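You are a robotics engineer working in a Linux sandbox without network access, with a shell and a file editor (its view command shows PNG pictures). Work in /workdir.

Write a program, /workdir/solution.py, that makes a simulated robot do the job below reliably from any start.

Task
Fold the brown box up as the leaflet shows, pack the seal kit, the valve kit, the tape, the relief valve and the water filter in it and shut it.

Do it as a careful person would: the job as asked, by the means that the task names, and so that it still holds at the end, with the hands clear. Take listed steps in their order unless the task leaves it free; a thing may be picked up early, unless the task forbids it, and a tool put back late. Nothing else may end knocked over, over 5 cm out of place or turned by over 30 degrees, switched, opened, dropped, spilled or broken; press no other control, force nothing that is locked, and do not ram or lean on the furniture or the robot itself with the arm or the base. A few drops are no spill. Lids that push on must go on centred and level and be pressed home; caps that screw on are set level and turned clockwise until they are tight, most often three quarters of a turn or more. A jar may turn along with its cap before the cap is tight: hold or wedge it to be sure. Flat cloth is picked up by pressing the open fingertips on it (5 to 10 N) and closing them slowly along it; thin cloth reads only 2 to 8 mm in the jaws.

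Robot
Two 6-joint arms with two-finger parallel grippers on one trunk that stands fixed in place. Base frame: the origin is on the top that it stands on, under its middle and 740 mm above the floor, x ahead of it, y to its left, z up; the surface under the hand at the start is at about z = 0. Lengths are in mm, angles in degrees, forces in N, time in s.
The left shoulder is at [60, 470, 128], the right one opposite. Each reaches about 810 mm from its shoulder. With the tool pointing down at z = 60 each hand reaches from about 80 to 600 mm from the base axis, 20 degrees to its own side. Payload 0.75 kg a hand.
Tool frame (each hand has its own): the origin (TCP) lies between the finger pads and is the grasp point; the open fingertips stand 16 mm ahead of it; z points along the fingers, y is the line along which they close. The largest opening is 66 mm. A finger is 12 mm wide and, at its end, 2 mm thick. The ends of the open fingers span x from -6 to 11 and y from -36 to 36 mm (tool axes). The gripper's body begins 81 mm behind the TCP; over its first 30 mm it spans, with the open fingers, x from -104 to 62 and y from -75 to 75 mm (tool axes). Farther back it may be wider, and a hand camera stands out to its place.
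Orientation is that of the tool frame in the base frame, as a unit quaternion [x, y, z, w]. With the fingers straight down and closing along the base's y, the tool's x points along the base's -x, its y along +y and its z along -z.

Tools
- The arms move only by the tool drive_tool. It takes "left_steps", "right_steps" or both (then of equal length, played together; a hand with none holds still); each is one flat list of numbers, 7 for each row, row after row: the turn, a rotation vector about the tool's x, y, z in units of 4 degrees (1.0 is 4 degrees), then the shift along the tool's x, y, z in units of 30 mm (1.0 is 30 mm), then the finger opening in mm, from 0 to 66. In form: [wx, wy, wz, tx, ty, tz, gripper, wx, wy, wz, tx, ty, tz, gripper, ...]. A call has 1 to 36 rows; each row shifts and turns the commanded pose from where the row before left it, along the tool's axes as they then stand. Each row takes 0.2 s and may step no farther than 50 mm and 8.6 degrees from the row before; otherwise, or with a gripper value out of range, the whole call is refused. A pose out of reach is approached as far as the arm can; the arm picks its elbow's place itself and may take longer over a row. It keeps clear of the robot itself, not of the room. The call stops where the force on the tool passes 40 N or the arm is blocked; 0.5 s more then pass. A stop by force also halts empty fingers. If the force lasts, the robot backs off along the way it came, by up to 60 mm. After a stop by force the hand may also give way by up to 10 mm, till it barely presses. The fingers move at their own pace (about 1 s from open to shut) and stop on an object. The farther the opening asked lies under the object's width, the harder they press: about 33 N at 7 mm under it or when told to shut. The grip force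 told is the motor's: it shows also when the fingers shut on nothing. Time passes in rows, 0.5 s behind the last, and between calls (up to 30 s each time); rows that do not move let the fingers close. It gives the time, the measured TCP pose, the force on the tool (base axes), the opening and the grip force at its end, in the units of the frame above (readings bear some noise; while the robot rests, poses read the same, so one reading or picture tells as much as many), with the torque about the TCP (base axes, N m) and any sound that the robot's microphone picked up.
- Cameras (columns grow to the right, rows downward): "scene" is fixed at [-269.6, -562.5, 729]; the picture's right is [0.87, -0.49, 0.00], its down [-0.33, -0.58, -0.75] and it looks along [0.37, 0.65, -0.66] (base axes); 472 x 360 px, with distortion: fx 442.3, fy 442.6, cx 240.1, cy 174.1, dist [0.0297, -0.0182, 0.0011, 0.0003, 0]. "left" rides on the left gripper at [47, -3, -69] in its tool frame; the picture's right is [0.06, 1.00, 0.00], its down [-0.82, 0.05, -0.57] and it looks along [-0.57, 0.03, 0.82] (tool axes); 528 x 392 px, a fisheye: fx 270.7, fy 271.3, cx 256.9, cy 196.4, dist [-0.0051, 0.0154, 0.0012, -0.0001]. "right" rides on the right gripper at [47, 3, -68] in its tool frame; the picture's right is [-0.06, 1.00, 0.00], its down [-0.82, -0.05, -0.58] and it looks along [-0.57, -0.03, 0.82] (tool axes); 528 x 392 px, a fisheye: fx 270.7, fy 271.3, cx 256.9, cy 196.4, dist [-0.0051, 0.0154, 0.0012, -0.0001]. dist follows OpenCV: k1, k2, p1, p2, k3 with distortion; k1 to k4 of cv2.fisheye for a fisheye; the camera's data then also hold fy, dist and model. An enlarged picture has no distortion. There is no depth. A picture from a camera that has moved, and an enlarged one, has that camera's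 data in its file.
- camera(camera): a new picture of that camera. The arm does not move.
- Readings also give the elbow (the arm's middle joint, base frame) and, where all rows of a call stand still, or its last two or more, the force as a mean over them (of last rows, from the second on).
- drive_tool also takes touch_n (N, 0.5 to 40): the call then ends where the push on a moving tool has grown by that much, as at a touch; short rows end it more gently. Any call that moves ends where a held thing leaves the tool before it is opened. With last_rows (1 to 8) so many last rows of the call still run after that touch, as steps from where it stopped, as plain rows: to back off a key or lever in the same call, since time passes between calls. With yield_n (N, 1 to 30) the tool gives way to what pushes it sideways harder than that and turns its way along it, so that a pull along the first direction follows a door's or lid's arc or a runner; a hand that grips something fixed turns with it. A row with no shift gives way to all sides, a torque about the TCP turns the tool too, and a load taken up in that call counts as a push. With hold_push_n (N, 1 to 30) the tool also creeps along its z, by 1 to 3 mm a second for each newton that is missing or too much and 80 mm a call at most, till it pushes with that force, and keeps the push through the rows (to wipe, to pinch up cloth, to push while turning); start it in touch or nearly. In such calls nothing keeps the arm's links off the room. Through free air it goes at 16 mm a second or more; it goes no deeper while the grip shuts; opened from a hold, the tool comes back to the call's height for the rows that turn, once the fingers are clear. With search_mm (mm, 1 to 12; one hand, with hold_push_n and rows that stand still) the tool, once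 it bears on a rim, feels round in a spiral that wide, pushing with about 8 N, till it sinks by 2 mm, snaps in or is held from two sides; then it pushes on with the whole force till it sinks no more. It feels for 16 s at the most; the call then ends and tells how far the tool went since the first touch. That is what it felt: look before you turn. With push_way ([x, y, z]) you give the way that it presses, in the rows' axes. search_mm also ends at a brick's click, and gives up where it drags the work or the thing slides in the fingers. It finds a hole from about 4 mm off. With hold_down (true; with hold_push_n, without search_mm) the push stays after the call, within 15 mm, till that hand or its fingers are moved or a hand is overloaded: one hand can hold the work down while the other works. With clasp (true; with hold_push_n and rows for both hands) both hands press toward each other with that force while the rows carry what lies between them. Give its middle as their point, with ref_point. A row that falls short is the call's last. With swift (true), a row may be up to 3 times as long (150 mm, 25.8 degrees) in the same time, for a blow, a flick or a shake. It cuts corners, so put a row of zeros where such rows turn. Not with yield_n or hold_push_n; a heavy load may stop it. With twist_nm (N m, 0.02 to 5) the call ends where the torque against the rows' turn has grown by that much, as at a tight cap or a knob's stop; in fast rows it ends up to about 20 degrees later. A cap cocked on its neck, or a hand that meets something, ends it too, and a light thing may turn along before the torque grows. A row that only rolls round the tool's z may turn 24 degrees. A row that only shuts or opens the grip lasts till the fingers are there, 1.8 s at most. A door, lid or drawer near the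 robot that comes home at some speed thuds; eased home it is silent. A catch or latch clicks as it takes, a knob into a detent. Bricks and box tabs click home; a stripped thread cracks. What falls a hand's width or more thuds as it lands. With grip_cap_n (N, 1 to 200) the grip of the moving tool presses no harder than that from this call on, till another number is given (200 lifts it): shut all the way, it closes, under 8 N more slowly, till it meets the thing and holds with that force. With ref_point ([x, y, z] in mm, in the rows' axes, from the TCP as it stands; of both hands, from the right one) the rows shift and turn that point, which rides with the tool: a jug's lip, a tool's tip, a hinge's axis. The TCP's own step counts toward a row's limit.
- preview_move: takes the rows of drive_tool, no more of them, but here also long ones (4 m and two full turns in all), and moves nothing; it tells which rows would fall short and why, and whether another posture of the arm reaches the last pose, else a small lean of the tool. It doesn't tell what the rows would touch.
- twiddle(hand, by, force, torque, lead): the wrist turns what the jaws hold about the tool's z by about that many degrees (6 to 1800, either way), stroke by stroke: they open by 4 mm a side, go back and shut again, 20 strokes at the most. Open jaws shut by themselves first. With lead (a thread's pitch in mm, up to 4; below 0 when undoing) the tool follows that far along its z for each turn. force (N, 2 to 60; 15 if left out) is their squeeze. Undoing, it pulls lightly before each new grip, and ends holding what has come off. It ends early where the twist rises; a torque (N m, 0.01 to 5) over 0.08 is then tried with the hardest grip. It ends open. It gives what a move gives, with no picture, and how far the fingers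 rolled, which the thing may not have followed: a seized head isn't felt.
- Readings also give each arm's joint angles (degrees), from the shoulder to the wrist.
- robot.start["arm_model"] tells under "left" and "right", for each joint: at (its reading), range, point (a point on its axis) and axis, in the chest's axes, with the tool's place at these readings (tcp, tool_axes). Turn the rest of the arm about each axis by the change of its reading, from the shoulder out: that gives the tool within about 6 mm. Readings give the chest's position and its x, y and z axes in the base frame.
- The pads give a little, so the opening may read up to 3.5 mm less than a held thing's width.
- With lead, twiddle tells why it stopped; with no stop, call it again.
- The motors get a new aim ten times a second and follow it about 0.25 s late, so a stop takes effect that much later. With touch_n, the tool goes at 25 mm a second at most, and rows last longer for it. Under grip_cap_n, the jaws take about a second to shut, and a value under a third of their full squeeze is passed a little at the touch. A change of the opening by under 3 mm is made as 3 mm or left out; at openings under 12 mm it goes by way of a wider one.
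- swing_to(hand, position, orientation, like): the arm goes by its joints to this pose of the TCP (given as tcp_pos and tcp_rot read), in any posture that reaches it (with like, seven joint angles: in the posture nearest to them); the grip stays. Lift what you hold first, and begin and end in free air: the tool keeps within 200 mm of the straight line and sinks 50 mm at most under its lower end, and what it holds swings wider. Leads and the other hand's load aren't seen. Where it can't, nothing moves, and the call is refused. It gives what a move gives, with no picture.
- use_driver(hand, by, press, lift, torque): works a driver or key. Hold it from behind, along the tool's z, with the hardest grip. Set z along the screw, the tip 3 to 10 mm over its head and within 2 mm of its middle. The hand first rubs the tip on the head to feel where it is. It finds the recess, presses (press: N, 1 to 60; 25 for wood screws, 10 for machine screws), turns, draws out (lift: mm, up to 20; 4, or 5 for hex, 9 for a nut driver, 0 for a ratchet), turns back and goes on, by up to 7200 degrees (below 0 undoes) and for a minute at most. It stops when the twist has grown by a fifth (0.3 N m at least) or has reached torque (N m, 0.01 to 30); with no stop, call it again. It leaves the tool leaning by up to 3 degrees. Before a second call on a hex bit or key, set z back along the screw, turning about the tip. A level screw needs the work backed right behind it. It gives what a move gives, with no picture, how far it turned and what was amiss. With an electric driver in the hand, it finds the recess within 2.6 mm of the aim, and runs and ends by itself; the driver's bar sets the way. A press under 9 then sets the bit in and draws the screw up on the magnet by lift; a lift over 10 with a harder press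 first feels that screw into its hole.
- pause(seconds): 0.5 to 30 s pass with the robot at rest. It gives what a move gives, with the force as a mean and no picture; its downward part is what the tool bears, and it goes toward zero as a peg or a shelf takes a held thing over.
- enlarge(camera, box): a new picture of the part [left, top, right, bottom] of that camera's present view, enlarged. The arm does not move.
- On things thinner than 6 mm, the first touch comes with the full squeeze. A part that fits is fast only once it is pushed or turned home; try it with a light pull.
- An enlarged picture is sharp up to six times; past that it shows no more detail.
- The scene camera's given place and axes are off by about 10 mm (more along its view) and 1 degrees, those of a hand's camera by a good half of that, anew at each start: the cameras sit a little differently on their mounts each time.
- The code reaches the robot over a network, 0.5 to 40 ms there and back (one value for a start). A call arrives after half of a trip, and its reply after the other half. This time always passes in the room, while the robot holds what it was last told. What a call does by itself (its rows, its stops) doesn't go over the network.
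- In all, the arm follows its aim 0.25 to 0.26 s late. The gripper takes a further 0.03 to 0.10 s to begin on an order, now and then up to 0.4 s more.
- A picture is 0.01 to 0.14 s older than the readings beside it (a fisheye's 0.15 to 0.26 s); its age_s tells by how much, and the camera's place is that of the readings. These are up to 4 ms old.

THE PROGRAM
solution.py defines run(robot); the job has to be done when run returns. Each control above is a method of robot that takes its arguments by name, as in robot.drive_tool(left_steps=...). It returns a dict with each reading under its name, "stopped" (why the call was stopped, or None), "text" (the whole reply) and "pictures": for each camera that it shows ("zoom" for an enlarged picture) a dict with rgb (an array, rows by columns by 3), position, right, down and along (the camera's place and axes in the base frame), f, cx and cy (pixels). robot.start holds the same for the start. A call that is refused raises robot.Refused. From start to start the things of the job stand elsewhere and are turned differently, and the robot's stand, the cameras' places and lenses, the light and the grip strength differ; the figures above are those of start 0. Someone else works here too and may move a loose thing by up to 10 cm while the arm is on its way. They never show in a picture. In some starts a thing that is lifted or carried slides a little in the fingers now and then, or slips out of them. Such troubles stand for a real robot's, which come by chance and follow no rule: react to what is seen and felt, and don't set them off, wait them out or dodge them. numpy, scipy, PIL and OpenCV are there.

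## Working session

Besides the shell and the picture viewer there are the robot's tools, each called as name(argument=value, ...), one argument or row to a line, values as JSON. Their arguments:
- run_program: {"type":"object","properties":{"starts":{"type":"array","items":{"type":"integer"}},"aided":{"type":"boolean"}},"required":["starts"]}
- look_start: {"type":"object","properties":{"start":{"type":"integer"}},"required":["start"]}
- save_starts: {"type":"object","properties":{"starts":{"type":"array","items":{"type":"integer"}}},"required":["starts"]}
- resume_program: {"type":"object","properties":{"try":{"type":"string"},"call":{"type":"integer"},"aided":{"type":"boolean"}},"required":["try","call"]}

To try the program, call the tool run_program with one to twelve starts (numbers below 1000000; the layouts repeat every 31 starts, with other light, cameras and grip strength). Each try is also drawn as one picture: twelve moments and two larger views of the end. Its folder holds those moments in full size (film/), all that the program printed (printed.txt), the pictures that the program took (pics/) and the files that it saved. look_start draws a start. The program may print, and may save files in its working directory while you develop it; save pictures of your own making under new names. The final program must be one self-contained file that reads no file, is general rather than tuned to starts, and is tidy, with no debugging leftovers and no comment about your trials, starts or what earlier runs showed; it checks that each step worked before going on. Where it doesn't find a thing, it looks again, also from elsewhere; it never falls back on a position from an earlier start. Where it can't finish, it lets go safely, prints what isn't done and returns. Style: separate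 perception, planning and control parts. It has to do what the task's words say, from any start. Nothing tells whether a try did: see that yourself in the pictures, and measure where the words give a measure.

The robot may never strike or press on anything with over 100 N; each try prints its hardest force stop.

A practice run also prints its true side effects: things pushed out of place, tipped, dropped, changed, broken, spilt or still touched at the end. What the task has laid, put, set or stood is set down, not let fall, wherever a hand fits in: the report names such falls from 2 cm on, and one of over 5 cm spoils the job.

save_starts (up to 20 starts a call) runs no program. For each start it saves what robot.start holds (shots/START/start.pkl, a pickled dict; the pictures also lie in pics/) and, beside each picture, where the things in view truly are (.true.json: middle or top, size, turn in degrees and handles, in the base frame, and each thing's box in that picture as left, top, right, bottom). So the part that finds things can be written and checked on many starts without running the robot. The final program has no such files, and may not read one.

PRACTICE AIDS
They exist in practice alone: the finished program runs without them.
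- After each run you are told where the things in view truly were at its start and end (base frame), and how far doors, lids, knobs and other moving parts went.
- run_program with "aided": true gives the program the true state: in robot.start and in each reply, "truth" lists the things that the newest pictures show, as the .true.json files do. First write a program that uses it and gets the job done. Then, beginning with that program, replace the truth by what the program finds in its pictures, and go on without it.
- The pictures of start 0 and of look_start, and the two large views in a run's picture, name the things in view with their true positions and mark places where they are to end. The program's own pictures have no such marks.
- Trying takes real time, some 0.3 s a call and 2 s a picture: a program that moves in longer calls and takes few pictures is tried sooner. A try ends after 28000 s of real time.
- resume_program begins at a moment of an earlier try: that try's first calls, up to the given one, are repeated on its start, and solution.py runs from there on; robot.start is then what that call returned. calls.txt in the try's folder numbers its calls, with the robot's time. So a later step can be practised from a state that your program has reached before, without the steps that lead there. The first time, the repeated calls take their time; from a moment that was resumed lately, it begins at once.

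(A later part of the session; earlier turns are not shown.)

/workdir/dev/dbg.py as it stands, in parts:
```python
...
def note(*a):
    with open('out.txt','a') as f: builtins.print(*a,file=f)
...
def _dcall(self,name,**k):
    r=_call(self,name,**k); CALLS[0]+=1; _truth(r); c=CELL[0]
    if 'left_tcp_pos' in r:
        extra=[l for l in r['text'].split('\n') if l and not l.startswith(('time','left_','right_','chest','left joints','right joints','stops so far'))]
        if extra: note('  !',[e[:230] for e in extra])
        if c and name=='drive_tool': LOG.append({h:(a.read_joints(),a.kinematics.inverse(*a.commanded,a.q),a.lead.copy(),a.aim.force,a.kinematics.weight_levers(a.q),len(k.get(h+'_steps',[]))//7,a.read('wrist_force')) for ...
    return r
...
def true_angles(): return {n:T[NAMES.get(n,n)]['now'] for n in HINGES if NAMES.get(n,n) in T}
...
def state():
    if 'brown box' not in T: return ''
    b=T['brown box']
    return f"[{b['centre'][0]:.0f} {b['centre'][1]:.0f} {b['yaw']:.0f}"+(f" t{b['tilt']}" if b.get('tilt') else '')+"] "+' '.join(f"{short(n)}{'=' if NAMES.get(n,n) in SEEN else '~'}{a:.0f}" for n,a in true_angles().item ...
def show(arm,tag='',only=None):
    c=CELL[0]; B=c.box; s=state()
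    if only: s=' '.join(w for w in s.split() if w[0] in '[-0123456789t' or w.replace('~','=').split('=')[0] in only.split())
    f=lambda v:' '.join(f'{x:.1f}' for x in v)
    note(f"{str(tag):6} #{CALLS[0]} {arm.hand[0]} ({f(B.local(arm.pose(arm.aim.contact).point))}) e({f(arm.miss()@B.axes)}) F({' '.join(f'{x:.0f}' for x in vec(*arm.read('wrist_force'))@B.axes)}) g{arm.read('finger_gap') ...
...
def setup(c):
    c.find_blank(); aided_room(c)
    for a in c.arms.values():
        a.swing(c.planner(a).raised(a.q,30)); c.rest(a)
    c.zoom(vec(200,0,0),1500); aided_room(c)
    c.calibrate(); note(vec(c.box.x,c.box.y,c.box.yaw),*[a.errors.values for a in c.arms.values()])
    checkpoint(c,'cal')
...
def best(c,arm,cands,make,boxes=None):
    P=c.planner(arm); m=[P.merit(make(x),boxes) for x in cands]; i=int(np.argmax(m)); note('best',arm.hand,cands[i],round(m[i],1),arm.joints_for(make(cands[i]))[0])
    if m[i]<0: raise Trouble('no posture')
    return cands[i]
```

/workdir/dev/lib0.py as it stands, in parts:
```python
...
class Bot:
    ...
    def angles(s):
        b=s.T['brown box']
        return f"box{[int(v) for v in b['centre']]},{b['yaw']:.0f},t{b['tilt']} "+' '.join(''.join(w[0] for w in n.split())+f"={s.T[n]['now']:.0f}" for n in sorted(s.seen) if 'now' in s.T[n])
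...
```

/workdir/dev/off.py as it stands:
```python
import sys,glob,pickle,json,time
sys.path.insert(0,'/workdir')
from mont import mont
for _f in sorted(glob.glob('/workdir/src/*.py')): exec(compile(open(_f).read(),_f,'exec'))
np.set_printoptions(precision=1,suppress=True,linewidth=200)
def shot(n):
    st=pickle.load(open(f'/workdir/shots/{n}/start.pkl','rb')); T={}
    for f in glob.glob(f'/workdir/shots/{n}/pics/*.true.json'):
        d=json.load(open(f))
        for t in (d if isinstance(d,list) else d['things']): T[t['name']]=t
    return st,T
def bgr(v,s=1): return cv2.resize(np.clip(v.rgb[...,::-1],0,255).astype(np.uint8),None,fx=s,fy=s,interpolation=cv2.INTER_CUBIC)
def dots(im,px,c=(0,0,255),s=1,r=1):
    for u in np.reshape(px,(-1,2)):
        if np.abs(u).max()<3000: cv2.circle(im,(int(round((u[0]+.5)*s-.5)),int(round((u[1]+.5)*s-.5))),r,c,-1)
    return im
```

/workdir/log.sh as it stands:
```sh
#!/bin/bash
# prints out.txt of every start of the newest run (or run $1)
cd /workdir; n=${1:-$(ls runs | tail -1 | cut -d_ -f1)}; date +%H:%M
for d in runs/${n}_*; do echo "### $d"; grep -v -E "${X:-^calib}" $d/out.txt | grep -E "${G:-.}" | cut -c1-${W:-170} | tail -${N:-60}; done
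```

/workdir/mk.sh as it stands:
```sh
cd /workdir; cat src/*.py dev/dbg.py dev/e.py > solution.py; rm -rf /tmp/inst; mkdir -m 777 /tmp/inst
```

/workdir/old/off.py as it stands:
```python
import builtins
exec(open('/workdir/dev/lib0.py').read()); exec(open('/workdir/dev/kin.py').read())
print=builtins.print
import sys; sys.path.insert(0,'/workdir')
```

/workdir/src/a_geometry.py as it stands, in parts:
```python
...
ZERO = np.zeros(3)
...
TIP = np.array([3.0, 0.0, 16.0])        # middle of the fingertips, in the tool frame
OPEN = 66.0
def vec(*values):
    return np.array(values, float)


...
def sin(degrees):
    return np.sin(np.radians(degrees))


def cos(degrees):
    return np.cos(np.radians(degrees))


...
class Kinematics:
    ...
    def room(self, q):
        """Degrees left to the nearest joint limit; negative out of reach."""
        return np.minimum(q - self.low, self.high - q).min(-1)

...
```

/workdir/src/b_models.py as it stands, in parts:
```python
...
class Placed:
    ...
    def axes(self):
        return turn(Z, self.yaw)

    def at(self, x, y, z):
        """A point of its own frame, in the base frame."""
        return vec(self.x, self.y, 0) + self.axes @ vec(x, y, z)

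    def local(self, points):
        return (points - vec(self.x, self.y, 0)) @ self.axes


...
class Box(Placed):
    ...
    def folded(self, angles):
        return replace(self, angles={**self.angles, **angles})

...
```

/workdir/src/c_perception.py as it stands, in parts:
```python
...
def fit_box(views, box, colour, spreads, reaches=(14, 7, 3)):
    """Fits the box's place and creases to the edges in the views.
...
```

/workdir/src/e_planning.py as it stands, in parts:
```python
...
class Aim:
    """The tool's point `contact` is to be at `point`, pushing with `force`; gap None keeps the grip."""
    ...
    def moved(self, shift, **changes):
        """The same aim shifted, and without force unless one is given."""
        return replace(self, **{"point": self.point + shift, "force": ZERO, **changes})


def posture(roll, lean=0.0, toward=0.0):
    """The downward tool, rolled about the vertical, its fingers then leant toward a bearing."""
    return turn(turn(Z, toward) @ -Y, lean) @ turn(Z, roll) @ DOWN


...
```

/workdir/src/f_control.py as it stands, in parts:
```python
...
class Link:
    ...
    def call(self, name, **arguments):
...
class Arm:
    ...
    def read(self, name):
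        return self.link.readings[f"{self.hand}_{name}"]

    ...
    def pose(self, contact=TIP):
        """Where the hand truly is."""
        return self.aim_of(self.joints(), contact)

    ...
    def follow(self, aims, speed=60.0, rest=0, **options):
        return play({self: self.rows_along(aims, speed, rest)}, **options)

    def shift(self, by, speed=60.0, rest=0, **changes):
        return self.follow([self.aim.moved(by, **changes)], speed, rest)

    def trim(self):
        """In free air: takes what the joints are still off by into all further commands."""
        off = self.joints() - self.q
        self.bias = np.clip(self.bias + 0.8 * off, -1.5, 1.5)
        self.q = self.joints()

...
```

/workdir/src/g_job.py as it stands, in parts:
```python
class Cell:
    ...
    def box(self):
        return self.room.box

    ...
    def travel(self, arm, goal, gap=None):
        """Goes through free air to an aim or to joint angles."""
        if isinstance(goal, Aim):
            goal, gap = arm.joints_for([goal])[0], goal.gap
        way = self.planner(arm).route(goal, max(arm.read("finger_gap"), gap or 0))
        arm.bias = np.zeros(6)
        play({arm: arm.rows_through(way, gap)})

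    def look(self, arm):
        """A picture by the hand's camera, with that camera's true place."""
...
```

run_program(
  starts=[4,6,8,26,29,13],
  aided=true,
)

```text
start 4: the program ran to its end; ended at 202 s after 98 calls; force stops 0; side effects: kit box is still touched; picture: runs/023_start4/film.png
truly, at the start (base frame, mm): brown box middle [56.0, 180.0, 2.0], turned 6.0 degrees; seal kit middle [27.0, -151.0, 22.0], turned 3.0 degrees; brown box inside top [56.0, 182.0, 3.0], turned 6.0 degrees; valve kit middle [36.0, -251.0, 22.0], turned 8.0 degrees; tape middle [126.0, -142.0, 21.0], turned -85.0 degrees; relief valve middle [141.0, -241.0, 23.0], turned -85.0 degrees; water filter middle [221.0, -183.0, 23.0], turned 5.0 degrees; brown box right lid wing middle [154.0, 407.0, 2.0], turned to 0.0 degrees (shut 90.0, open 0.0); orange t-shirt middle [616.0, -284.0, 46.0], its own corners (two of the hem, then the upper outer ends) [[518.0, -241.0, 2.0], [550.0, -260.0, 1.0], [520.0, -324.0, 30.0], [520.0, -309.0, 4.0]], the middle of its top edge [675.0, -305.0, 79.0], 12% lying open; brown box right back ear middle [176.0, 302.0, 2.0], turned to 0.0 degrees (shut 90.0, open 0.0); spares board middle [116.0, -193.0, 6.0], turned -85.0 degrees; brown box right side middle [188.0, 195.0, 2.0], turned to 0.0 degrees (shut 90.0, open 0.0); box leaflet middle [450.0, 85.0, 133.0], turned -98.0 degrees; brown box lid middle [33.0, 390.0, 2.0], turned to 0.0 degrees (shut 90.0, open 0.0)
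truly, at the end (base frame, mm): brown box middle [55.0, 179.0, 2.0], turned 6.0 degrees; seal kit middle [27.0, -151.0, 22.0], turned 3.0 degrees; brown box inside top [55.0, 181.0, 3.0], turned 6.0 degrees; valve kit middle [36.0, -251.0, 22.0], turned 8.0 degrees; tape middle [126.0, -142.0, 21.0], turned -85.0 degrees; relief valve middle [141.0, -241.0, 23.0], turned -85.0 degrees; water filter middle [221.0, -183.0, 23.0], turned 5.0 degrees; brown box right side middle [187.0, 194.0, 2.0], turned to 0.0 degrees (shut 90.0, open 0.0); brown box right back ear middle [175.0, 301.0, 2.0], turned to 0.0 degrees (shut 90.0, open 0.0); brown box front wall middle [67.0, 71.0, 2.0], turned to 0.0 degrees (shut 90.0, open 0.0); brown box left side middle [-77.0, 164.0, 2.0], turned to 0.0 degrees (shut 90.0, open 0.0); brown box back wall middle [43.0, 287.0, 2.0], turned to 0.0 degrees (shut 90.0, open 0.0); brown box wall top middle [70.0, 42.0, 2.0], turned to -0.0 degrees (shut 90.0, open 0.0); brown box right front ear middle [199.0, 87.0, 2.0], turned to -0.0 degrees (shut 90.0, open 0.0); brown box left front ear middle [-65.0, 57.0, 2.0], turned to 0.0 degrees (shut 90.0, open 0.0); brown box left back ear middle [-89.0, 271.0, 2.0], turned to 0.0 degrees (shut 90.0, open 0.0)
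truly, parts that move: brown box right lid wing turns from 90 (shut) to 0 (open) degrees: 0 at the start, 0 to 0 on the way, 0 at the end; brown box right back ear turns from 90 (shut) to 0 (open) degrees: 0 at the start, 0 to 0 on the way, 0 at the end; brown box right side turns from 90 (shut) to 0 (open) degrees: 0 at the start, 0 to 7.3 on the way, 0 at the end; brown box lid turns from 90 (shut) to 0 (open) degrees: 0 at the start, 0 to 0 on the way, 0 at the end; brown box back wall turns from 90 (shut) to 0 (open) degrees: -0 at the start, -0 to -0 on the way, 0 at the end; brown box right front ear turns from 90 (shut) to 0 (open) degrees: -0 at the start, -0 to -0 on the way, -0 at the end; brown box front wall turns from 90 (shut) to 0 (open) degrees: -0 at the start, -0 to -0 on the way, 0 at the end; brown box left back ear turns from 90 (shut) to 0 (open) degrees: 0 at the start, 0 to 0 on the way, 0 at the end

start 6: the program ran to its end; ended at 209 s after 98 calls; force stops 0; side effects: kit box is still touched; picture: runs/023_start6/film.png
truly, at the start (base frame, mm): brown box middle [90.0, 188.0, 2.0], turned -7.0 degrees; seal kit middle [45.0, -187.0, 22.0], turned -3.0 degrees; brown box inside top [90.0, 190.0, 3.0], turned -7.0 degrees; valve kit middle [42.0, -287.0, 22.0], turned 2.0 degrees; tape middle [145.0, -189.0, 21.0], turned -91.0 degrees; relief valve middle [147.0, -289.0, 23.0], turned -91.0 degrees; water filter middle [233.0, -241.0, 23.0], turned -1.0 degrees; box leaflet middle [458.0, 77.0, 133.0], turned -86.0 degrees; brown box right front ear middle [210.0, 66.0, 2.0], turned to -0.0 degrees (shut 90.0, open 0.0); brown box right side middle [222.0, 173.0, 2.0], turned to 0.0 degrees (shut 90.0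, open 0.0); brown box inner wall middle [71.0, 22.0, 2.0], turned to -0.0 degrees (shut 90.0, open 0.0); brown box wall top middle [74.0, 51.0, 2.0], turned to -0.0 degrees (shut 90.0, open 0.0); brown box front wall middle [77.0, 81.0, 2.0], turned to -0.0 degrees (shut 90.0, open 0.0); spares board middle [128.0, -239.0, 6.0], turned -91.0 degrees; brown box right back ear middle [235.0, 280.0, 2.0], turned to 0.0 degrees (shut 90.0, open 0.0); orange t-shirt middle [616.0, -284.0, 46.0], its own corners (two of the hem, then the upper outer ends) [[518.0, -241.0, 2.0], [550.0, -260.0, 1.0], [520.0, -324.0, 30.0], [520.0, -309.0, 4.0]], the middle of its top edge [675.0, -305.0, 79.0], 12% lying open
truly, at the end (base frame, mm): brown box middle [90.0, 187.0, 2.0], turned -6.0 degrees; seal kit middle [45.0, -187.0, 22.0], turned -3.0 degrees; brown box inside top [90.0, 189.0, 3.0], turned -6.0 degrees; valve kit middle [42.0, -287.0, 22.0], turned 2.0 degrees; tape middle [145.0, -189.0, 21.0], turned -91.0 degrees; relief valve middle [147.0, -289.0, 23.0], turned -91.0 degrees; water filter middle [233.0, -241.0, 23.0], turned -1.0 degrees; brown box right side middle [222.0, 172.0, 2.0], turned to 1.1 degrees (shut 90.0, open 0.0); brown box right back ear middle [234.0, 279.0, 2.0], turned to 0.0 degrees (shut 90.0, open 0.0); brown box front wall middle [77.0, 79.0, 2.0], turned to 0.0 degrees (shut 90.0, open 0.0); brown box left side middle [-43.0, 202.0, 2.0], turned to 0.0 degrees (shut 90.0, open 0.0); brown box back wall middle [102.0, 295.0, 2.0], turned to 0.0 degrees (shut 90.0, open 0.0); brown box wall top middle [74.0, 50.0, 2.0], turned to -0.0 degrees (shut 90.0, open 0.0); brown box right front ear middle [210.0, 65.0, 2.0], turned to -0.0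 degrees (shut 90.0, open 0.0); brown box left front ear middle [-55.0, 95.0, 2.0], turned to -0.0 degrees (shut 90.0, open 0.0); brown box left back ear middle [-30.0, 309.0, 2.0], turned to 0.0 degrees (shut 90.0, open 0.0)
truly, parts that move: brown box right front ear turns from 90 (shut) to 0 (open) degrees: -0 at the start, -0 to -0 on the way, -0 at the end; brown box right side turns from 90 (shut) to 0 (open) degrees: 0 at the start, 0 to 7.1 on the way, 1.1 at the end; brown box inner wall turns from 90 (shut) to 0 (open) degrees: -0 at the start, -0 to -0 on the way, -0 at the end; brown box wall top turns from 90 (shut) to 0 (open) degrees: -0 at the start, -0 to -0 on the way, -0 at the end; brown box front wall turns from 90 (shut) to 0 (open) degrees: -0 at the start, -0 to 0.1 on the way, 0 at the end; brown box right back ear turns from 90 (shut) to 0 (open) degrees: 0 at the start, 0 to 0 on the way, 0 at the end; brown box back wall turns from 90 (shut) to 0 (open) degrees: -0 at the start, -0 to -0 on the way, 0 at the end; brown box right lid wing turns from 90 (shut) to 0 (open) degrees: 0 at the start, 0 to 0 on the way, 0 at the end

start 8: the program ran to its end; ended at 99 s after 35 calls; force stops 0; side effects: none; picture: runs/023_start8/film.png
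truly, at the start (base frame, mm): brown box middle [60.0, 146.0, 2.0], turned -1.0 degrees; seal kit middle [26.0, -149.0, 22.0], turned 5.0 degrees; brown box inside top [60.0, 148.0, 3.0], turned -1.0 degrees; valve kit middle [37.0, -249.0, 22.0], turned 10.0 degrees; tape middle [125.0, -138.0, 21.0], turned -83.0 degrees; relief valve middle [142.0, -236.0, 23.0], turned -83.0 degrees; water filter middle [220.0, -177.0, 23.0], turned 7.0 degrees; brown box right lid wing middle [187.0, 358.0, 2.0], turned to 0.0 degrees (shut 90.0, open 0.0); brown box right back ear middle [196.0, 251.0, 2.0], turned to 0.0 degrees (shut 90.0, open 0.0); orange t-shirt middle [616.0, -284.0, 46.0], its own corners (two of the hem, then the upper outer ends) [[518.0, -241.0, 2.0], [550.0, -260.0, 1.0], [520.0, -324.0, 30.0], [520.0, -309.0, 4.0]], the middle of its top edge [675.0, -305.0, 79.0], 12% lying open; brown box lid flap middle [67.0, 456.0, 2.0], turned to 0.0 degrees (shut 90.0, open 0.0); box leaflet middle [422.0, 87.0, 133.0], turned -90.0 degrees; spares board middle [116.0, -189.0, 6.0], turned -83.0 degrees; brown box lid middle [65.0, 357.0, 2.0], turned to 0.0 degrees (shut 90.0, open 0.0); brown box right side middle [193.0, 143.0, 2.0], turned to 0.0 degrees (shut 90.0, open 0.0)
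truly, at the end (base frame, mm): brown box middle [60.0, 146.0, 2.0], turned -1.0 degrees; seal kit middle [26.0, -149.0, 22.0], turned 5.0 degrees; brown box inside top [60.0, 148.0, 3.0], turned -1.0 degrees; valve kit middle [37.0, -249.0, 22.0], turned 10.0 degrees; tape middle [125.0, -138.0, 21.0], turned -83.0 degrees; relief valve middle [142.0, -236.0, 23.0], turned -83.0 degrees; water filter middle [220.0, -177.0, 23.0], turned 7.0 degrees; brown box back wall middle [63.0, 254.0, 2.0], turned to -0.0 degrees (shut 90.0, open 0.0); brown box right back ear middle [196.0, 251.0, 2.0], turned to 0.0 degrees (shut 90.0, open 0.0); brown box lid middle [65.0, 357.0, 2.0], turned to 0.0 degrees (shut 90.0, open 0.0); brown box right side middle [193.0, 143.0, 2.0], turned to 0.0 degrees (shut 90.0, open 0.0); brown box left back ear middle [-70.0, 257.0, 2.0], turned to 0.0 degrees (shut 90.0, open 0.0); brown box right lid wing middle [187.0, 358.0, 2.0], turned to 0.0 degrees (shut 90.0, open 0.0); brown box left side middle [-73.0, 149.0, 2.0], turned to 0.0 degrees (shut 90.0, open 0.0); brown box front wall middle [58.0, 38.0, 2.0], turned to -0.0 degrees (shut 90.0, open 0.0); brown box left lid wing middle [-57.0, 363.0, 2.0], turned to 0.0 degrees (shut 90.0, open 0.0)
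truly, parts that move: brown box right lid wing turns from 90 (shut) to 0 (open) degrees: 0 at the start, 0 to 0 on the way, 0 at the end; brown box right back ear turns from 90 (shut) to 0 (open) degrees: 0 at the start, 0 to 0 on the way, 0 at the end; brown box lid flap turns from 90 (shut) to 0 (open) degrees: 0 at the start, 0 to 0 on the way, 0 at the end; brown box lid turns from 90 (shut) to 0 (open) degrees: 0 at the start, 0 to 0 on the way, 0 at the end; brown box right side turns from 90 (shut) to 0 (open) degrees: 0 at the start, 0 to 0 on the way, 0 at the end; brown box back wall turns from 90 (shut) to 0 (open) degrees: -0 at the start, -0 to -0 on the way, -0 at the end; brown box left lid wing turns from 90 (shut) to 0 (open) degrees: 0 at the start, 0 to 0 on the way, 0 at the end; brown box left back ear turns from 90 (shut) to 0 (open) degrees: 0 at the start, 0 to 0 on the way, 0 at the end

start 26: the program ran to its end; ended at 215 s after 100 calls; force stops 0; side effects: kit box is still touched; picture: runs/023_start26/film.png
truly, at the start (base frame, mm): brown box middle [70.0, 164.0, 2.0], turned -9.0 degrees; seal kit middle [23.0, -162.0, 22.0], turned 2.0 degrees; brown box inside top [71.0, 165.0, 3.0], turned -9.0 degrees; valve kit middle [30.0, -262.0, 22.0], turned 7.0 degrees; tape middle [123.0, -155.0, 21.0], turned -86.0 degrees; relief valve middle [135.0, -255.0, 23.0], turned -86.0 degrees; water filter middle [216.0, -199.0, 23.0], turned 4.0 degrees; brown box right lid wing middle [224.0, 357.0, 2.0], turned to 0.0 degrees (shut 90.0, open 0.0); spares board middle [111.0, -206.0, 6.0], turned -86.0 degrees; brown box lid flap middle [118.0, 470.0, 2.0], turned to 0.0 degrees (shut 90.0, open 0.0);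 brown box right back ear middle [218.0, 249.0, 2.0], turned to 0.0 degrees (shut 90.0, open 0.0); brown box lid middle [103.0, 372.0, 2.0], turned to 0.0 degrees (shut 90.0, open 0.0); orange t-shirt middle [617.0, -284.0, 46.0], its own corners (two of the hem, then the upper outer ends) [[518.0, -241.0, 2.0], [550.0, -259.0, 1.0], [520.0, -323.0, 30.0], [520.0, -309.0, 4.0]], the middle of its top edge [675.0, -305.0, 79.0], 12% lying open; box leaflet middle [450.0, 70.0, 133.0], turned -81.0 degrees
truly, at the end (base frame, mm): brown box middle [70.0, 163.0, 2.0], turned -9.0 degrees; seal kit middle [23.0, -162.0, 22.0], turned 2.0 degrees; brown box inside top [71.0, 165.0, 3.0], turned -9.0 degrees; valve kit middle [30.0, -262.0, 22.0], turned 7.0 degrees; tape middle [123.0, -155.0, 21.0], turned -86.0 degrees; relief valve middle [135.0, -255.0, 23.0], turned -86.0 degrees; water filter middle [216.0, -199.0, 23.0], turned 4.0 degrees; brown box right side middle [202.0, 143.0, 2.0], turned to 0.0 degrees (shut 90.0, open 0.0); brown box right back ear middle [218.0, 249.0, 2.0], turned to 0.0 degrees (shut 90.0, open 0.0); brown box left side middle [-61.0, 184.0, 2.0], turned to 0.0 degrees (shut 90.0, open 0.0); brown box front wall middle [54.0, 56.0, 2.0], turned to 0.0 degrees (shut 90.0, open 0.0); brown box back wall middle [87.0, 270.0, 2.0], turned to 0.0 degrees (shut 90.0, open 0.0); brown box wall top middle [49.0, 27.0, 2.0], turned to -0.0 degrees (shut 90.0, open 0.0); brown box right front ear middle [185.0, 37.0, 2.0], turned to -0.0 degrees (shut 90.0, open 0.0); brown box left front ear middle [-78.0, 77.0, 2.0], turned to 0.0 degrees (shut 90.0, open 0.0); brown box left back ear middle [-45.0, 290.0, 2.0], turned to 0.0 degrees (shut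 90.0, open 0.0)
truly, parts that move: brown box right lid wing turns from 90 (shut) to 0 (open) degrees: 0 at the start, 0 to 0 on the way, 0 at the end; brown box lid flap turns from 90 (shut) to 0 (open) degrees: 0 at the start, 0 to 0 on the way, 0 at the end; brown box right back ear turns from 90 (shut) to 0 (open) degrees: 0 at the start, 0 to 0 on the way, 0 at the end; brown box lid turns from 90 (shut) to 0 (open) degrees: 0 at the start, 0 to 0 on the way, 0 at the end; brown box back wall turns from 90 (shut) to 0 (open) degrees: -0 at the start, -0 to -0 on the way, 0 at the end; brown box right side turns from 90 (shut) to 0 (open) degrees: 0 at the start, 0 to 0 on the way, 0 at the end; brown box left back ear turns from 90 (shut) to 0 (open) degrees: 0 at the start, 0 to 0 on the way, 0 at the end; brown box left lid wing turns from 90 (shut) to 0 (open) degrees: 0 at the start, 0 to 0 on the way, 0 at the end

start 29: the program ran to its end; ended at 210 s after 99 calls; force stops 0; side effects: kit box is still touched; picture: runs/023_start29/film.png
truly, at the start (base frame, mm): brown box middle [83.0, 179.0, 2.0], turned -2.0 degrees; seal kit middle [43.0, -156.0, 22.0], turned -9.0 degrees; brown box inside top [83.0, 181.0, 3.0], turned -2.0 degrees; valve kit middle [31.0, -255.0, 22.0], turned -4.0 degrees; tape middle [142.0, -168.0, 21.0], turned -97.0 degrees; relief valve middle [135.0, -268.0, 23.0], turned -97.0 degrees; water filter middle [225.0, -229.0, 23.0], turned -7.0 degrees; brown box right lid wing middle [212.0, 390.0, 2.0], turned to 0.0 degrees (shut 90.0, open 0.0); brown box right back ear middle [219.0, 282.0, 2.0], turned to 0.0 degrees (shut 90.0, open 0.0); brown box lid flap middle [93.0, 489.0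, 2.0], turned to 0.0 degrees (shut 90.0, open 0.0); brown box lid middle [90.0, 391.0, 2.0], turned to 0.0 degrees (shut 90.0, open 0.0); box leaflet middle [439.0, 106.0, 133.0], turned -98.0 degrees; spares board middle [121.0, -216.0, 6.0], turned -97.0 degrees; brown box right side middle [216.0, 175.0, 2.0], turned to 0.0 degrees (shut 90.0, open 0.0); brown box back wall middle [86.0, 288.0, 2.0], turned to -0.0 degrees (shut 90.0, open 0.0); orange t-shirt middle [617.0, -284.0, 46.0], its own corners (two of the hem, then the upper outer ends) [[518.0, -241.0, 2.0], [550.0, -259.0, 1.0], [520.0, -323.0, 30.0], [520.0, -309.0, 4.0]], the middle of its top edge [675.0, -305.0, 79.0], 12% lying open
truly, at the end (base frame, mm): brown box middle [83.0, 178.0, 2.0], turned -2.0 degrees; seal kit middle [43.0, -156.0, 22.0], turned -9.0 degrees; brown box inside top [83.0, 180.0, 3.0], turned -2.0 degrees; valve kit middle [31.0, -255.0, 22.0], turned -4.0 degrees; tape middle [142.0, -168.0, 21.0], turned -97.0 degrees; relief valve middle [135.0, -268.0, 23.0], turned -97.0 degrees; water filter middle [225.0, -229.0, 23.0], turned -7.0 degrees; brown box right side middle [216.0, 174.0, 2.0], turned to 0.0 degrees (shut 90.0, open 0.0); brown box right back ear middle [219.0, 281.0, 2.0], turned to 0.0 degrees (shut 90.0, open 0.0); brown box left side middle [-50.0, 183.0, 2.0], turned to 0.0 degrees (shut 90.0, open 0.0); brown box front wall middle [79.0, 70.0, 2.0], turned to 0.0 degrees (shut 90.0, open 0.0); brown box back wall middle [86.0, 287.0, 2.0], turned to 0.0 degrees (shut 90.0, open 0.0); brown box wall top middle [78.0, 40.0, 2.0], turned to -0.0 degrees (shut 90.0, open 0.0); brown box right front ear middle [212.0, 66.0, 2.0], turned to 0.0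 degrees (shut 90.0, open 0.0); brown box left front ear middle [-54.0, 76.0, 2.0], turned to 0.0 degrees (shut 90.0, open 0.0); brown box left back ear middle [-47.0, 290.0, 2.0], turned to 0.0 degrees (shut 90.0, open 0.0)
truly, parts that move: brown box right lid wing turns from 90 (shut) to 0 (open) degrees: 0 at the start, 0 to 0 on the way, 0 at the end; brown box right back ear turns from 90 (shut) to 0 (open) degrees: 0 at the start, 0 to 0 on the way, 0 at the end; brown box lid flap turns from 90 (shut) to 0 (open) degrees: 0 at the start, 0 to 0 on the way, 0 at the end; brown box lid turns from 90 (shut) to 0 (open) degrees: 0 at the start, 0 to 0 on the way, 0 at the end; brown box right side turns from 90 (shut) to 0 (open) degrees: 0 at the start, 0 to 0 on the way, 0 at the end; brown box back wall turns from 90 (shut) to 0 (open) degrees: -0 at the start, -0 to -0 on the way, 0 at the end; brown box left back ear turns from 90 (shut) to 0 (open) degrees: 0 at the start, 0 to 0 on the way, 0 at the end; brown box right front ear turns from 90 (shut) to 0 (open) degrees: -0 at the start, -0 to -0 on the way, 0 at the end

start 13: the program ran to its end; ended at 199 s after 99 calls; force stops 0; side effects: kit box is still touched; picture: runs/023_start13/film.png
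truly, at the start (base frame, mm): brown box middle [50.0, 166.0, 2.0], turned 8.0 degrees; seal kit middle [23.0, -132.0, 22.0], turned -4.0 degrees; brown box inside top [50.0, 168.0, 3.0], turned 8.0 degrees; valve kit middle [21.0, -232.0, 22.0], turned 1.0 degrees; tape middle [123.0, -135.0, 21.0], turned -92.0 degrees; relief valve middle [125.0, -235.0, 23.0], turned -92.0 degrees; water filter middle [212.0, -188.0, 23.0], turned -2.0 degrees; brown box right lid wing middle [140.0, 396.0, 2.0], turned to 0.0 degrees (shut 90.0, open 0.0); brown box right back ear middle [166.0, 292.0, 2.0], turned to 0.0 degrees (shut 90.0, open 0.0); orange t-shirt middle [616.0, -284.0, 46.0], its own corners (two of the hem, then the upper outer ends) [[518.0, -241.0, 2.0], [550.0, -260.0, 1.0], [520.0, -324.0, 30.0], [520.0, -309.0, 4.0]], the middle of its top edge [675.0, -305.0, 79.0], 12% lying open; brown box right side middle [182.0, 185.0, 2.0], turned to 0.0 degrees (shut 90.0, open 0.0); brown box lid middle [19.0, 375.0, 2.0], turned to 0.0 degrees (shut 90.0, open 0.0); box leaflet middle [431.0, 46.0, 133.0], turned -94.0 degrees; spares board middle [107.0, -185.0, 6.0], turned -92.0 degrees
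truly, at the end (base frame, mm): brown box middle [49.0, 165.0, 2.0], turned 9.0 degrees; seal kit middle [23.0, -132.0, 22.0], turned -4.0 degrees; brown box inside top [49.0, 167.0, 3.0], turned 9.0 degrees; valve kit middle [21.0, -232.0, 22.0], turned 1.0 degrees; tape middle [123.0, -135.0, 21.0], turned -92.0 degrees; relief valve middle [125.0, -235.0, 23.0], turned -92.0 degrees; water filter middle [212.0, -188.0, 23.0], turned -2.0 degrees; brown box right side middle [181.0, 185.0, 2.0], turned to 0.7 degrees (shut 90.0, open 0.0); brown box right back ear middle [165.0, 291.0, 2.0], turned to 0.0 degrees (shut 90.0, open 0.0); brown box left side middle [-83.0, 145.0, 2.0], turned to 0.0 degrees (shut 90.0, open 0.0); brown box front wall middle [65.0, 58.0, 2.0], turned to -0.0 degrees (shut 90.0, open 0.0); brown box back wall middle [33.0, 272.0, 2.0], turned to 0.0 degrees (shut 90.0, open 0.0); brown box right front ear middle [197.0, 79.0, 2.0], turned to -0.0 degrees (shut 90.0, open 0.0); brown box wall top middle [70.0, 28.0, 2.0], turned to -0.0 degrees (shut 90.0, open 0.0); brown box left front ear middle [-66.0, 39.0, 2.0], turned to -0.0 degrees (shut 90.0, open 0.0); brown box left back ear middle [-98.0, 251.0, 2.0], turned to 0.0 degrees (shut 90.0, open 0.0)
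truly, parts that move: brown box right lid wing turns from 90 (shut) to 0 (open) degrees: 0 at the start, 0 to 0 on the way, 0 at the end; brown box right back ear turns from 90 (shut) to 0 (open) degrees: 0 at the start, 0 to 0 on the way, 0 at the end; brown box right side turns from 90 (shut) to 0 (open) degrees: 0 at the start, 0 to 1.9 on the way, 0.7 at the end; brown box lid turns from 90 (shut) to 0 (open) degrees: 0 at the start, 0 to 0 on the way, 0 at the end; brown box back wall turns from 90 (shut) to 0 (open) degrees: -0 at the start, -0 to -0 on the way, 0 at the end; brown box right front ear turns from 90 (shut) to 0 (open) degrees: -0 at the start, -0 to -0 on the way, -0 at the end; brown box front wall turns from 90 (shut) to 0 (open) degrees: -0 at the start, -0 to -0 on the way, -0 at the end; brown box left back ear turns from 90 (shut) to 0 (open) degrees: 0 at the start, 0 to 0 on the way, 0 at the end
```

```bash
cd /workdir && X='^calib|^best|^down|^inst' W=120 N=24 ./log.sh
```

```text
09:47
### runs/023_start13
[ 51.5 166.9   8.9] [-1.2 -0.2  0.1  4.7  0.2 -2.8 -0.7 -0.6  0.2  0.7  4.4 -3.1 -0.5  0.2 -0.2] [ 0.5 -0.2 -0.  -0.  -1
CHECKPOINT cal call 54 t 127.6 [50 166 8] 
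hold   #57 r (-24.8 4.1 5.3) e(0.2 4.1 -1.7) F(1 11 14) g66 [50 166 8] 
== 0 16 90
push4  #63 l (159.5 28.6 2.8) e(-0.5 -1.4 1.5) F(7 -3 -1) g0 [50 166 8] rs=1
4      #64 l (154.5 26.8 6.5) e(-5.4 -3.2 1.5) F(0 1 -4) g0 [50 166 8] 
8      #65 l (154.8 26.6 9.9) e(-4.7 -3.4 1.2) F(2 0 -4) g0 [50 166 8] 
push4  #71 l (159.3 28.4 2.3) e(-0.7 -1.6 0.9) F(6 -4 -1) g0 [50 166 8] rs=1
7      #72 l (154.8 27.9 9.7) e(-4.8 -2.1 2.0) F(1 0 -3) g0 [50 166 8] rs=1
14     #73 l (153.3 26.9 14.9) e(-5.1 -3.1 1.1) F(1 0 -3) g0 [50 166 8] rs=1
push4  #79 l (159.3 28.0 1.4) e(-0.7 -2.0 0.2) F(7 -4 0) g0 [50 165 8] rs=1
11     #80 l (153.9 26.8 12.3) e(-5.1 -3.2 1.2) F(1 0 -4) g0 [49 165 9] rs=1
22     #81 l (151.1 26.3 22.8) e(-5.0 -3.7 2.4) F(1 -1 -4) g0 [49 165 9] rs=1
push4  #87 l (159.4 28.0 2.3) e(-0.6 -2.0 0.9) F(6 -5 0) g0 [49 165 9] rs=2
18     #88 l (152.5 27.1 18.2) e(-4.9 -2.9 1.3) F(1 1 -3) g0 [49 165 9] rs=1
35     #89 l (145.9 27.6 32.9) e(-4.4 -2.4 2.1) F(1 -1 -4) g0 [49 165 9] rs=1
push3  #95 l (159.4 28.8 2.6) e(-0.6 -1.2 1.2) F(4 -2 -2) g0 [49 165 9] rs=1
25     #96 l (151.6 27.5 26.0) e(-3.2 -2.5 2.5) F(1 1 -5) g0 [49 165 9] rs=1
50     #97 l (136.9 30.3 41.6) e(-4.0 0.3 0.2) F(2 -5 -2) g0 [49 165 9] rs=1
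end    #99 l (169.9 30.5 7.3) e(-0.1 0.5 -0.7) F(-0 2 2) g0 [49 165 9] rs=1
real 390 cpu 8 [49 165 9] rs=1
### runs/023_start26
[ 73.9 162.  350.5] [-1.  -0.1 -0.1  1.  -2.4 -0.1 -1.1 -0.7  0.5 12.2  5.9 -8.8 -0.3 -0.4 -0.1] [-0.2  0.4  0.  -1.8  1
CHECKPOINT cal call 55 t 144.7 [70 164 -9] 
hold   #58 r (-26.5 3.6 6.8) e(-1.5 3.6 -0.2) F(-1 7 13) g66 [70 164 -9] 
== 0 8 0
push4  #64 l (161.2 29.2 2.8) e(1.2 -0.8 0.3) F(8 -2 -3) g0 [70 164 -9] 
4      #65 l (154.6 25.8 6.9) e(-5.2 -4.2 0.7) F(-1 -0 -4) g0 [70 164 -9] 
8      #66 l (155.5 25.6 10.8) e(-4.0 -4.4 0.9) F(0 0 -4) g0 [70 164 -9] 
push4  #72 l (161.4 29.0 3.7) e(1.4 -1.0 1.0) F(9 -4 -3) g0 [70 164 -9] 
7      #73 l (155.8 25.9 10.1) e(-3.8 -4.1 0.9) F(1 0 -4) g0 [70 164 -9] 
14     #74 l (154.9 26.2 17.0) e(-3.5 -3.8 1.4) F(0 1 -4) g0 [70 163 -9] 
push4  #80 l (158.4 27.6 4.3) e(-1.6 -2.4 1.7) F(7 -3 -1) g0 [70 163 -9] 
11     #81 l (155.4 24.5 13.5) e(-3.6 -5.5 0.8) F(0 0 -4) g0 [70 163 -9] 
22     #82 l (153.2 24.9 24.2) e(-2.9 -5.1 1.7) F(2 -2 -4) g0 [70 163 -9] 
push4  #88 l (161.2 28.8 3.6) e(1.2 -1.2 0.9) F(8 -4 -3) g0 [70 163 -9] 
18     #89 l (153.9 25.5 20.0) e(-3.6 -4.5 1.3) F(1 1 -4) g0 [70 163 -9] 
35     #90 l (145.3 28.7 32.8) e(-5.0 -1.3 -0.3) F(4 -5 -2) g0 [70 163 -9] 
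push3  #96 l (161.3 28.6 3.7) e(1.3 -1.4 1.1) F(8 -5 -2) g0 [70 163 -9] 
25     #97 l (153.3 27.1 26.6) e(-1.7 -2.9 1.6) F(1 -0 -3) g0 [70 163 -9] 
50     #98 l (137.1 29.3 43.3) e(-3.8 -0.7 0.1) F(5 -3 -2) g0 [70 163 -9] 
end    #100 l (174.7 26.2 10.1) e(4.7 -3.8 2.1) F(-4 1 2) g0 [70 163 -9] 
real 380 cpu 8 [70 163 -9] 
### runs/023_start29
[ 78.2 179.4  -2.1] [-0.6  0.1  0.1  1.3  1.2 -2.5 -0.4 -0.9  1.   5.6  1.6 -8.5  0.1  0.2 -0.1] [ 0.2  0.3  0.2 -0.9  1
CHECKPOINT cal call 54 t 138.8 [83 179 -2] 
hold   #57 r (-26.5 2.0 6.6) e(-1.5 2.0 -0.4) F(0 -1 12) g66 [83 179 -2] 
== 66 35 90
push4  #63 l (158.8 28.0 1.9) e(-1.2 -2.0 0.3) F(6 -3 -2) g66 [83 179 -2] 
4      #64 l (155.9 26.9 5.3) e(-4.0 -3.1 -0.1) F(0 2 -4) g66 [83 179 -2] 
8      #65 l (155.7 26.5 10.0) e(-3.7 -3.5 1.0) F(1 -0 -4) g66 [83 179 -2] 
push4  #71 l (158.4 28.4 2.1) e(-1.6 -1.6 0.6) F(6 -3 -2) g66 [83 179 -2] 
7      #72 l (156.0 26.3 9.5) e(-3.6 -3.7 1.5) F(0 -0 -4) g66 [83 179 -2] 
14     #73 l (155.0 26.5 15.3) e(-3.4 -3.5 1.0) F(0 0 -3) g66 [83 179 -2] 
push4  #79 l (158.6 27.0 1.8) e(-1.4 -3.0 0.4) F(7 -4 -2) g66 [83 179 -2] 
11     #80 l (155.9 25.9 13.5) e(-3.2 -4.1 2.0) F(2 -1 -3) g66 [83 179 -2] 
22     #81 l (152.5 25.2 22.4) e(-3.6 -4.8 1.1) F(3 -1 -3) g66 [83 179 -2] 
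push4  #87 l (158.6 28.0 2.0) e(-1.4 -2.0 0.4) F(7 -3 -2) g66 [83 178 -2] 
18     #88 l (155.0 25.6 20.3) e(-2.6 -4.4 2.7) F(2 -1 -3) g66 [83 178 -2] 
35     #89 l (146.1 28.0 32.1) e(-4.3 -2.0 0.1) F(5 -4 -2) g66 [83 178 -2] 
push3  #95 l (159.1 27.7 2.3) e(-0.9 -2.3 0.8) F(5 -1 -3) g66 [83 178 -2] 
25     #96 l (153.4 26.4 25.5) e(-1.6 -3.6 1.6) F(5 -5 -3) g66 [83 178 -2] 
50     #97 l (137.3 28.9 42.6) e(-3.5 -1.1 0.5) F(5 -4 -3) g66 [83 178 -2] 
end    #99 l (172.5 28.0 8.9) e(2.5 -2.0 0.9) F(-4 2 1) g66 [83 178 -2] 
real 401 cpu 8 [83 178 -2] 
### runs/023_start4
[ 51.7 179.8   5.9] [-0.7 -0.4 -0.2  1.4  1.6  4.6 -0.5 -2.6 -3.  -5.5  0.3  8.7 -0.7  0.3  0.1] [ 0.1  0.3 -0.1 -2.   3
CHECKPOINT cal call 53 t 131.8 [56 180 6] 
hold   #56 r (-25.5 1.9 3.7) e(-0.5 1.9 -3.3) F(0 -2 12) g66 [56 180 6] 
== 66 4 90
push4  #62 l (161.8 29.8 -0.7) e(1.8 -0.2 -0.0) F(7 -4 -1) g66 [56 180 6] 
4      #63 l (161.8 30.0 3.7) e(1.9 -0.0 0.6) F(4 1 -7) g66 [56 180 6] rs=5
8      #64 l (157.7 28.8 7.3) e(-1.8 -1.2 0.6) F(1 1 -4) g66 [56 180 6] 
push4  #70 l (161.7 30.5 -0.8) e(1.7 0.5 -0.2) F(6 -6 -2) g66 [56 179 6] 
7      #71 l (161.2 30.7 5.7) e(1.6 0.7 0.1) F(3 1 -6) g66 [55 179 6] rs=7
14     #72 l (155.6 28.3 12.2) e(-2.8 -1.7 0.5) F(1 1 -4) g66 [55 179 6] 
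push4  #78 l (161.8 31.4 -0.5) e(1.8 1.4 0.3) F(6 -3 1) g66 [55 179 6] 
11     #79 l (157.4 29.0 10.5) e(-1.6 -1.0 1.3) F(0 1 -4) g66 [55 179 6] 
22     #80 l (153.1 28.7 19.4) e(-3.0 -1.3 0.6) F(0 2 -4) g66 [55 179 6] 
push4  #86 l (161.9 30.5 -0.7) e(1.9 0.5 -0.0) F(7 -4 -3) g66 [55 179 6] 
18     #87 l (154.3 28.7 16.4) e(-3.2 -1.3 1.1) F(0 1 -4) g66 [55 179 6] 
35     #88 l (146.2 29.8 29.6) e(-4.1 -0.2 -0.1) F(-0 1 -5) g66 [55 179 6] 
push3  #94 l (161.6 30.2 -0.6) e(1.6 0.2 0.1) F(6 -4 -1) g66 [55 179 6] 
25     #95 l (152.4 29.3 23.1) e(-2.6 -0.7 1.6) F(0 2 -4) g66 [55 179 6] 
50     #96 l (138.3 30.2 39.5) e(-2.5 0.2 -0.1) F(1 1 -6) g66 [55 179 6] 
end    #98 l (169.0 30.0 7.8) e(-1.0 0.0 -0.2) F(-0 -2 3) g66 [55 179 6] 
real 394 cpu 7 [55 179 6] 
### runs/023_start6
[ 91.3 189.7 353.7] [-0.8  0.2  0.3  3.9 -0.9 -3.2 -0.5 -2.1  0.3  3.5 -0.7 -3.1  0.1 -0.1 -0.1] [ 0.3 -0.4  0.3  0.5 -1
CHECKPOINT cal call 53 t 139.1 [90 188 -7] 
hold   #56 r (-25.3 1.9 6.6) e(-0.3 1.9 -0.4) F(-0 -1 13) g66 [90 187 -7] 
== 0 8 90
push4  #62 l (161.1 27.3 0.5) e(1.1 -2.7 0.5) F(7 -3 0) g0 [90 187 -7] rs=1
4      #63 l (157.6 25.9 5.0) e(-2.2 -4.1 1.4) F(0 0 -4) g0 [90 187 -7] rs=1
8      #64 l (156.6 26.0 8.8) e(-2.9 -4.0 1.5) F(0 1 -4) g0 [90 187 -7] rs=1
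push4  #70 l (161.3 27.8 -0.1) e(1.3 -2.2 -0.1) F(7 -2 -3) g0 [90 187 -7] rs=1
7      #71 l (161.0 27.7 5.9) e(1.4 -2.3 -0.1) F(3 1 -1) g0 [90 187 -6] rs=7
14     #72 l (155.4 26.2 12.8) e(-3.0 -3.8 0.9) F(1 1 -3) g0 [90 187 -6] 
push4  #78 l (161.0 27.2 1.0) e(1.0 -2.8 1.1) F(6 -3 -0) g0 [90 187 -6] rs=1
11     #79 l (156.2 25.9 10.5) e(-2.8 -4.1 0.5) F(1 0 -4) g0 [90 187 -6] rs=1
22     #80 l (153.3 25.8 21.1) e(-2.8 -4.2 1.3) F(2 -1 -3) g0 [90 187 -6] rs=1
push4  #86 l (161.5 27.2 0.4) e(1.5 -2.8 0.5) F(10 -5 -2) g0 [90 187 -6] rs=2
18     #87 l (154.2 27.0 15.7) e(-3.2 -3.0 0.5) F(0 2 -5) g0 [90 187 -6] 
35     #88 l (145.6 28.9 28.0) e(-4.8 -1.1 -1.1) F(5 -4 -1) g0 [90 187 -6] 
push3  #94 l (161.3 27.2 0.1) e(1.3 -2.8 0.1) F(9 -5 -2) g0 [90 187 -6] 
25     #95 l (153.8 26.6 23.7) e(-1.1 -3.4 1.5) F(2 -1 -4) g0 [90 187 -6] rs=1
50     #96 l (138.0 29.0 39.3) e(-2.9 -1.0 -0.9) F(4 -3 -2) g0 [90 187 -6] rs=1
end    #98 l (173.6 27.2 8.7) e(3.6 -2.8 0.7) F(-3 3 1) g0 [90 187 -6] rs=1
real 394 cpu 8 [90 187 -6] rs=1
### runs/023_start8
Traceback (most recent call last):
  File "solution.py", line 1082, in run
    CELL[0]=c; exp(c,name)
               ~~~^^^^^^^^
  File "solution.py", line 1104, in exp
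    if at is None: setup(c)
                   ~~~~~^^^
  File "solution.py", line 1091, in setup
    c.calibrate(); note(vec(c.box.x,c.box.y,c.box.yaw),*[a.errors.values for a in c.arms.values()])
    ~~~~~~~~~~~^^
  File "solution.py", line 998, in calibrate
    self.travel(arm, q)
    ~~~~~~~~~~~^^^^^^^^
  File "solution.py", line 947, in travel
    way = self.planner(arm).route(goal, max(arm.read("finger_gap"), gap or 0))
  File "solution.py", line 709, in route
    raise Trouble(f"the {self.arm.hand} arm has no free way")
<run_path>.Trouble: the right arm has no free way
real 168 cpu 5 [60 146 -1] 
```

```bash
cd /workdir
cat > dev/e.py <<'E'
def ang(n): return true_angles()[n]
def exp(c,at):
    if at is None: setup(c)
    F,K=c.front,c.back; B=c.box
    mk=lambda x:[Aim(B.at(x[3],0,5),posture(B.yaw+x[0],x[1],B.yaw+x[0]),OPEN)]
    a=mk(best(c,F,[(r,l,0,x) for r in(60,75,90,105) for l in(25,35,45) for x in (-25,)],mk))[0]
    c.travel(F,a.moved(30*Z)); F.trim(); F.follow([a.moved(5*Z)]); F.follow([a,a.moved(ZERO,force=-30*Z)],15); show(F,'hold')
    for gap,th,roll,f,top in [(66,4,90,8,12),(0,8,90,8,12),(66,30,90,8,12),(0,8,0,8,12),(66,4,90,14,24),(66,15,90,14,45),(66,15,90,4,60)]:
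        def mk(r):
            R=posture(B.yaw+r,th,B.yaw+180); ct=TIP+Y*gap/2*np.sign(R[:,1]@B.axes[:,0]) if roll else TIP-4.75*X*np.sign(R[:,0]@B.axes[:,0])
            return [Aim(B.at(166,20,0),R,gap,contact=ct)]
        a=mk(best(c,K,[roll,roll+180],mk))[0]
        c.travel(K,a.moved(30*Z)); K.trim(); K.follow([a.moved(8*Z)]); K.trim()
        v=c.look(K); c.room.box=c.box.folded(true_angles()); B,sd=fit_box([v],c.box,c.colour,dict(x=5,y=5,yaw=2)); c.room.box=B
        W=lambda x,z,fx=0,fz=0: replace(a,point=B.at(x,20,z),force=B.axes@vec(fx,0,fz))
        out=[]
        def rec(t):
            p=B.local(K.pose(a.contact).point); Fo=vec(*K.read('wrist_force'))@B.axes; out.append(f"{t}:{ang('right side'):.1f}({p[0]:.1f},{p[2]:.1f})F{Fo[0]:.0f},{Fo[2]:.0f}")
        K.follow([W(165,5),W(164,0,0,-10)],15); rec('dn')
        z=K.pose(a.contact).point[2]; a0=B.angles['right side']
        A=lambda al: W(106.5+54.5*cos(al),z+53*(sin(al)-sin(a0)),-f*cos(al)-2*sin(al),-f*sin(al)+min(3,(al-a0)/2-3)*cos(al))
        K.follow([A(a0)],5,1); rec('p')
        for part in np.split(np.linspace(a0,top,9)[1:],4): K.follow([A(al) for al in part],10); rec(round(part[-1]))
        K.shift(B.axes@vec(12,0,0),30); K.follow([W(170,8)],30); rec('off'); c.link.call('pause',seconds=3)
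        note('==',gap,th,roll,f,*out,ang('right side'),state()[:16])
E
./mk.sh; L=100 python3 dry.py 4
```

```text
== 4 39.9)F0,-0 60:0.0(126.4,43.9)F0,-0 off:0.0(171.7,8.4)F0,-0 0.0 [56 180 6] 
real 2 cpu 3 [56 180 6] 
```

resume_program(
  try="023_start4",
  call=53,
  aided=true,
)

```text
start 4: the program ran to its end; ended at 132 s after 0 calls; force stops 0; side effects: none; picture: runs/024_start4/film.png
truly, at the start (base frame, mm): brown box middle [56.0, 180.0, 2.0], turned 6.0 degrees; seal kit middle [27.0, -151.0, 22.0], turned 3.0 degrees; brown box inside top [56.0, 182.0, 3.0], turned 6.0 degrees; valve kit middle [36.0, -251.0, 22.0], turned 8.0 degrees; tape middle [126.0, -142.0, 21.0], turned -85.0 degrees; relief valve middle [141.0, -241.0, 23.0], turned -85.0 degrees; water filter middle [221.0, -183.0, 23.0], turned 5.0 degrees; brown box right lid wing middle [154.0, 407.0, 2.0], turned to 0.0 degrees (shut 90.0, open 0.0); orange t-shirt middle [616.0, -284.0, 46.0], its own corners (two of the hem, then the upper outer ends) [[518.0, -241.0, 2.0], [550.0, -260.0, 1.0], [520.0, -324.0, 30.0], [520.0, -309.0, 4.0]], the middle of its top edge [675.0, -305.0, 79.0], 12% lying open; brown box right back ear middle [176.0, 302.0, 2.0], turned to 0.0 degrees (shut 90.0, open 0.0); spares board middle [116.0, -193.0, 6.0], turned -85.0 degrees; brown box right side middle [188.0, 195.0, 2.0], turned to 0.0 degrees (shut 90.0, open 0.0); box leaflet middle [450.0, 85.0, 133.0], turned -98.0 degrees; brown box lid middle [33.0, 390.0, 2.0], turned to 0.0 degrees (shut 90.0, open 0.0)
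truly, at the end (base frame, mm): brown box middle [56.0, 180.0, 2.0], turned 6.0 degrees; seal kit middle [27.0, -151.0, 22.0], turned 3.0 degrees; brown box inside top [56.0, 182.0, 3.0], turned 6.0 degrees; valve kit middle [36.0, -251.0, 22.0], turned 8.0 degrees; tape middle [126.0, -142.0, 21.0], turned -85.0 degrees; relief valve middle [141.0, -241.0, 23.0], turned -85.0 degrees; water filter middle [221.0, -183.0, 23.0], turned 5.0 degrees; brown box right back ear middle [176.0, 302.0, 2.0], turned to 0.0 degrees (shut 90.0, open 0.0); brown box right side middle [188.0, 195.0, 2.0], turned to 0.0 degrees (shut 90.0, open 0.0); spares board middle [116.0, -193.0, 6.0], turned -85.0 degrees; brown box back wall middle [44.0, 288.0, 2.0], turned to -0.0 degrees (shut 90.0, open 0.0); brown box right lid wing middle [154.0, 407.0, 2.0], turned to 0.0 degrees (shut 90.0, open 0.0); brown box lid middle [33.0, 390.0, 2.0], turned to 0.0 degrees (shut 90.0, open 0.0); brown box right front ear middle [200.0, 88.0, 2.0], turned to -0.0 degrees (shut 90.0, open 0.0); brown box front wall middle [67.0, 73.0, 2.0], turned to -0.0 degrees (shut 90.0, open 0.0); brown box left back ear middle [-88.0, 273.0, 2.0], turned to 0.0 degrees (shut 90.0, open 0.0)
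truly, parts that move: brown box right lid wing turns from 90 (shut) to 0 (open) degrees: 0 at the start, 0 to 0 on the way, 0 at the end; brown box right back ear turns from 90 (shut) to 0 (open) degrees: 0 at the start, 0 to 0 on the way, 0 at the end; brown box right side turns from 90 (shut) to 0 (open) degrees: 0 at the start, 0 to 0 on the way, 0 at the end; brown box lid turns from 90 (shut) to 0 (open) degrees: 0 at the start, 0 to 0 on the way, 0 at the end; brown box back wall turns from 90 (shut) to 0 (open) degrees: -0 at the start, -0 to -0 on the way, -0 at the end; brown box right front ear turns from 90 (shut) to 0 (open) degrees: -0 at the start, -0 to -0 on the way, -0 at the end; brown box front wall turns from 90 (shut) to 0 (open) degrees: -0 at the start, -0 to -0 on the way, -0 at the end; brown box left back ear turns from 90 (shut) to 0 (open) degrees: 0 at the start, 0 to 0 on the way, 0 at the end
```

```bash
cd /workdir && X='^calib|^best|^down|^inst' W=260 N=24 ./log.sh
```

```text
09:51
### runs/024_start4
Traceback (most recent call last):
  File "solution.py", line 1080, in run
    if 'arm_model' in robot.start: c,name=Cell(robot),None
                                          ~~~~^^^^^^^
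  File "solution.py", line 928, in __init__
    self.arms = {hand: Arm(self.link, hand) for hand in ("left", "right")}
                       ~~~^^^^^^^^^^^^^^^^^
  File "solution.py", line 784, in __init__
    camera = View(hand, start["pictures"][hand])
                        ~~~~~~~~~~~~~~~~~^^^^^^
KeyError: 'left'
real 0 cpu 1 [56 180 6] 
```

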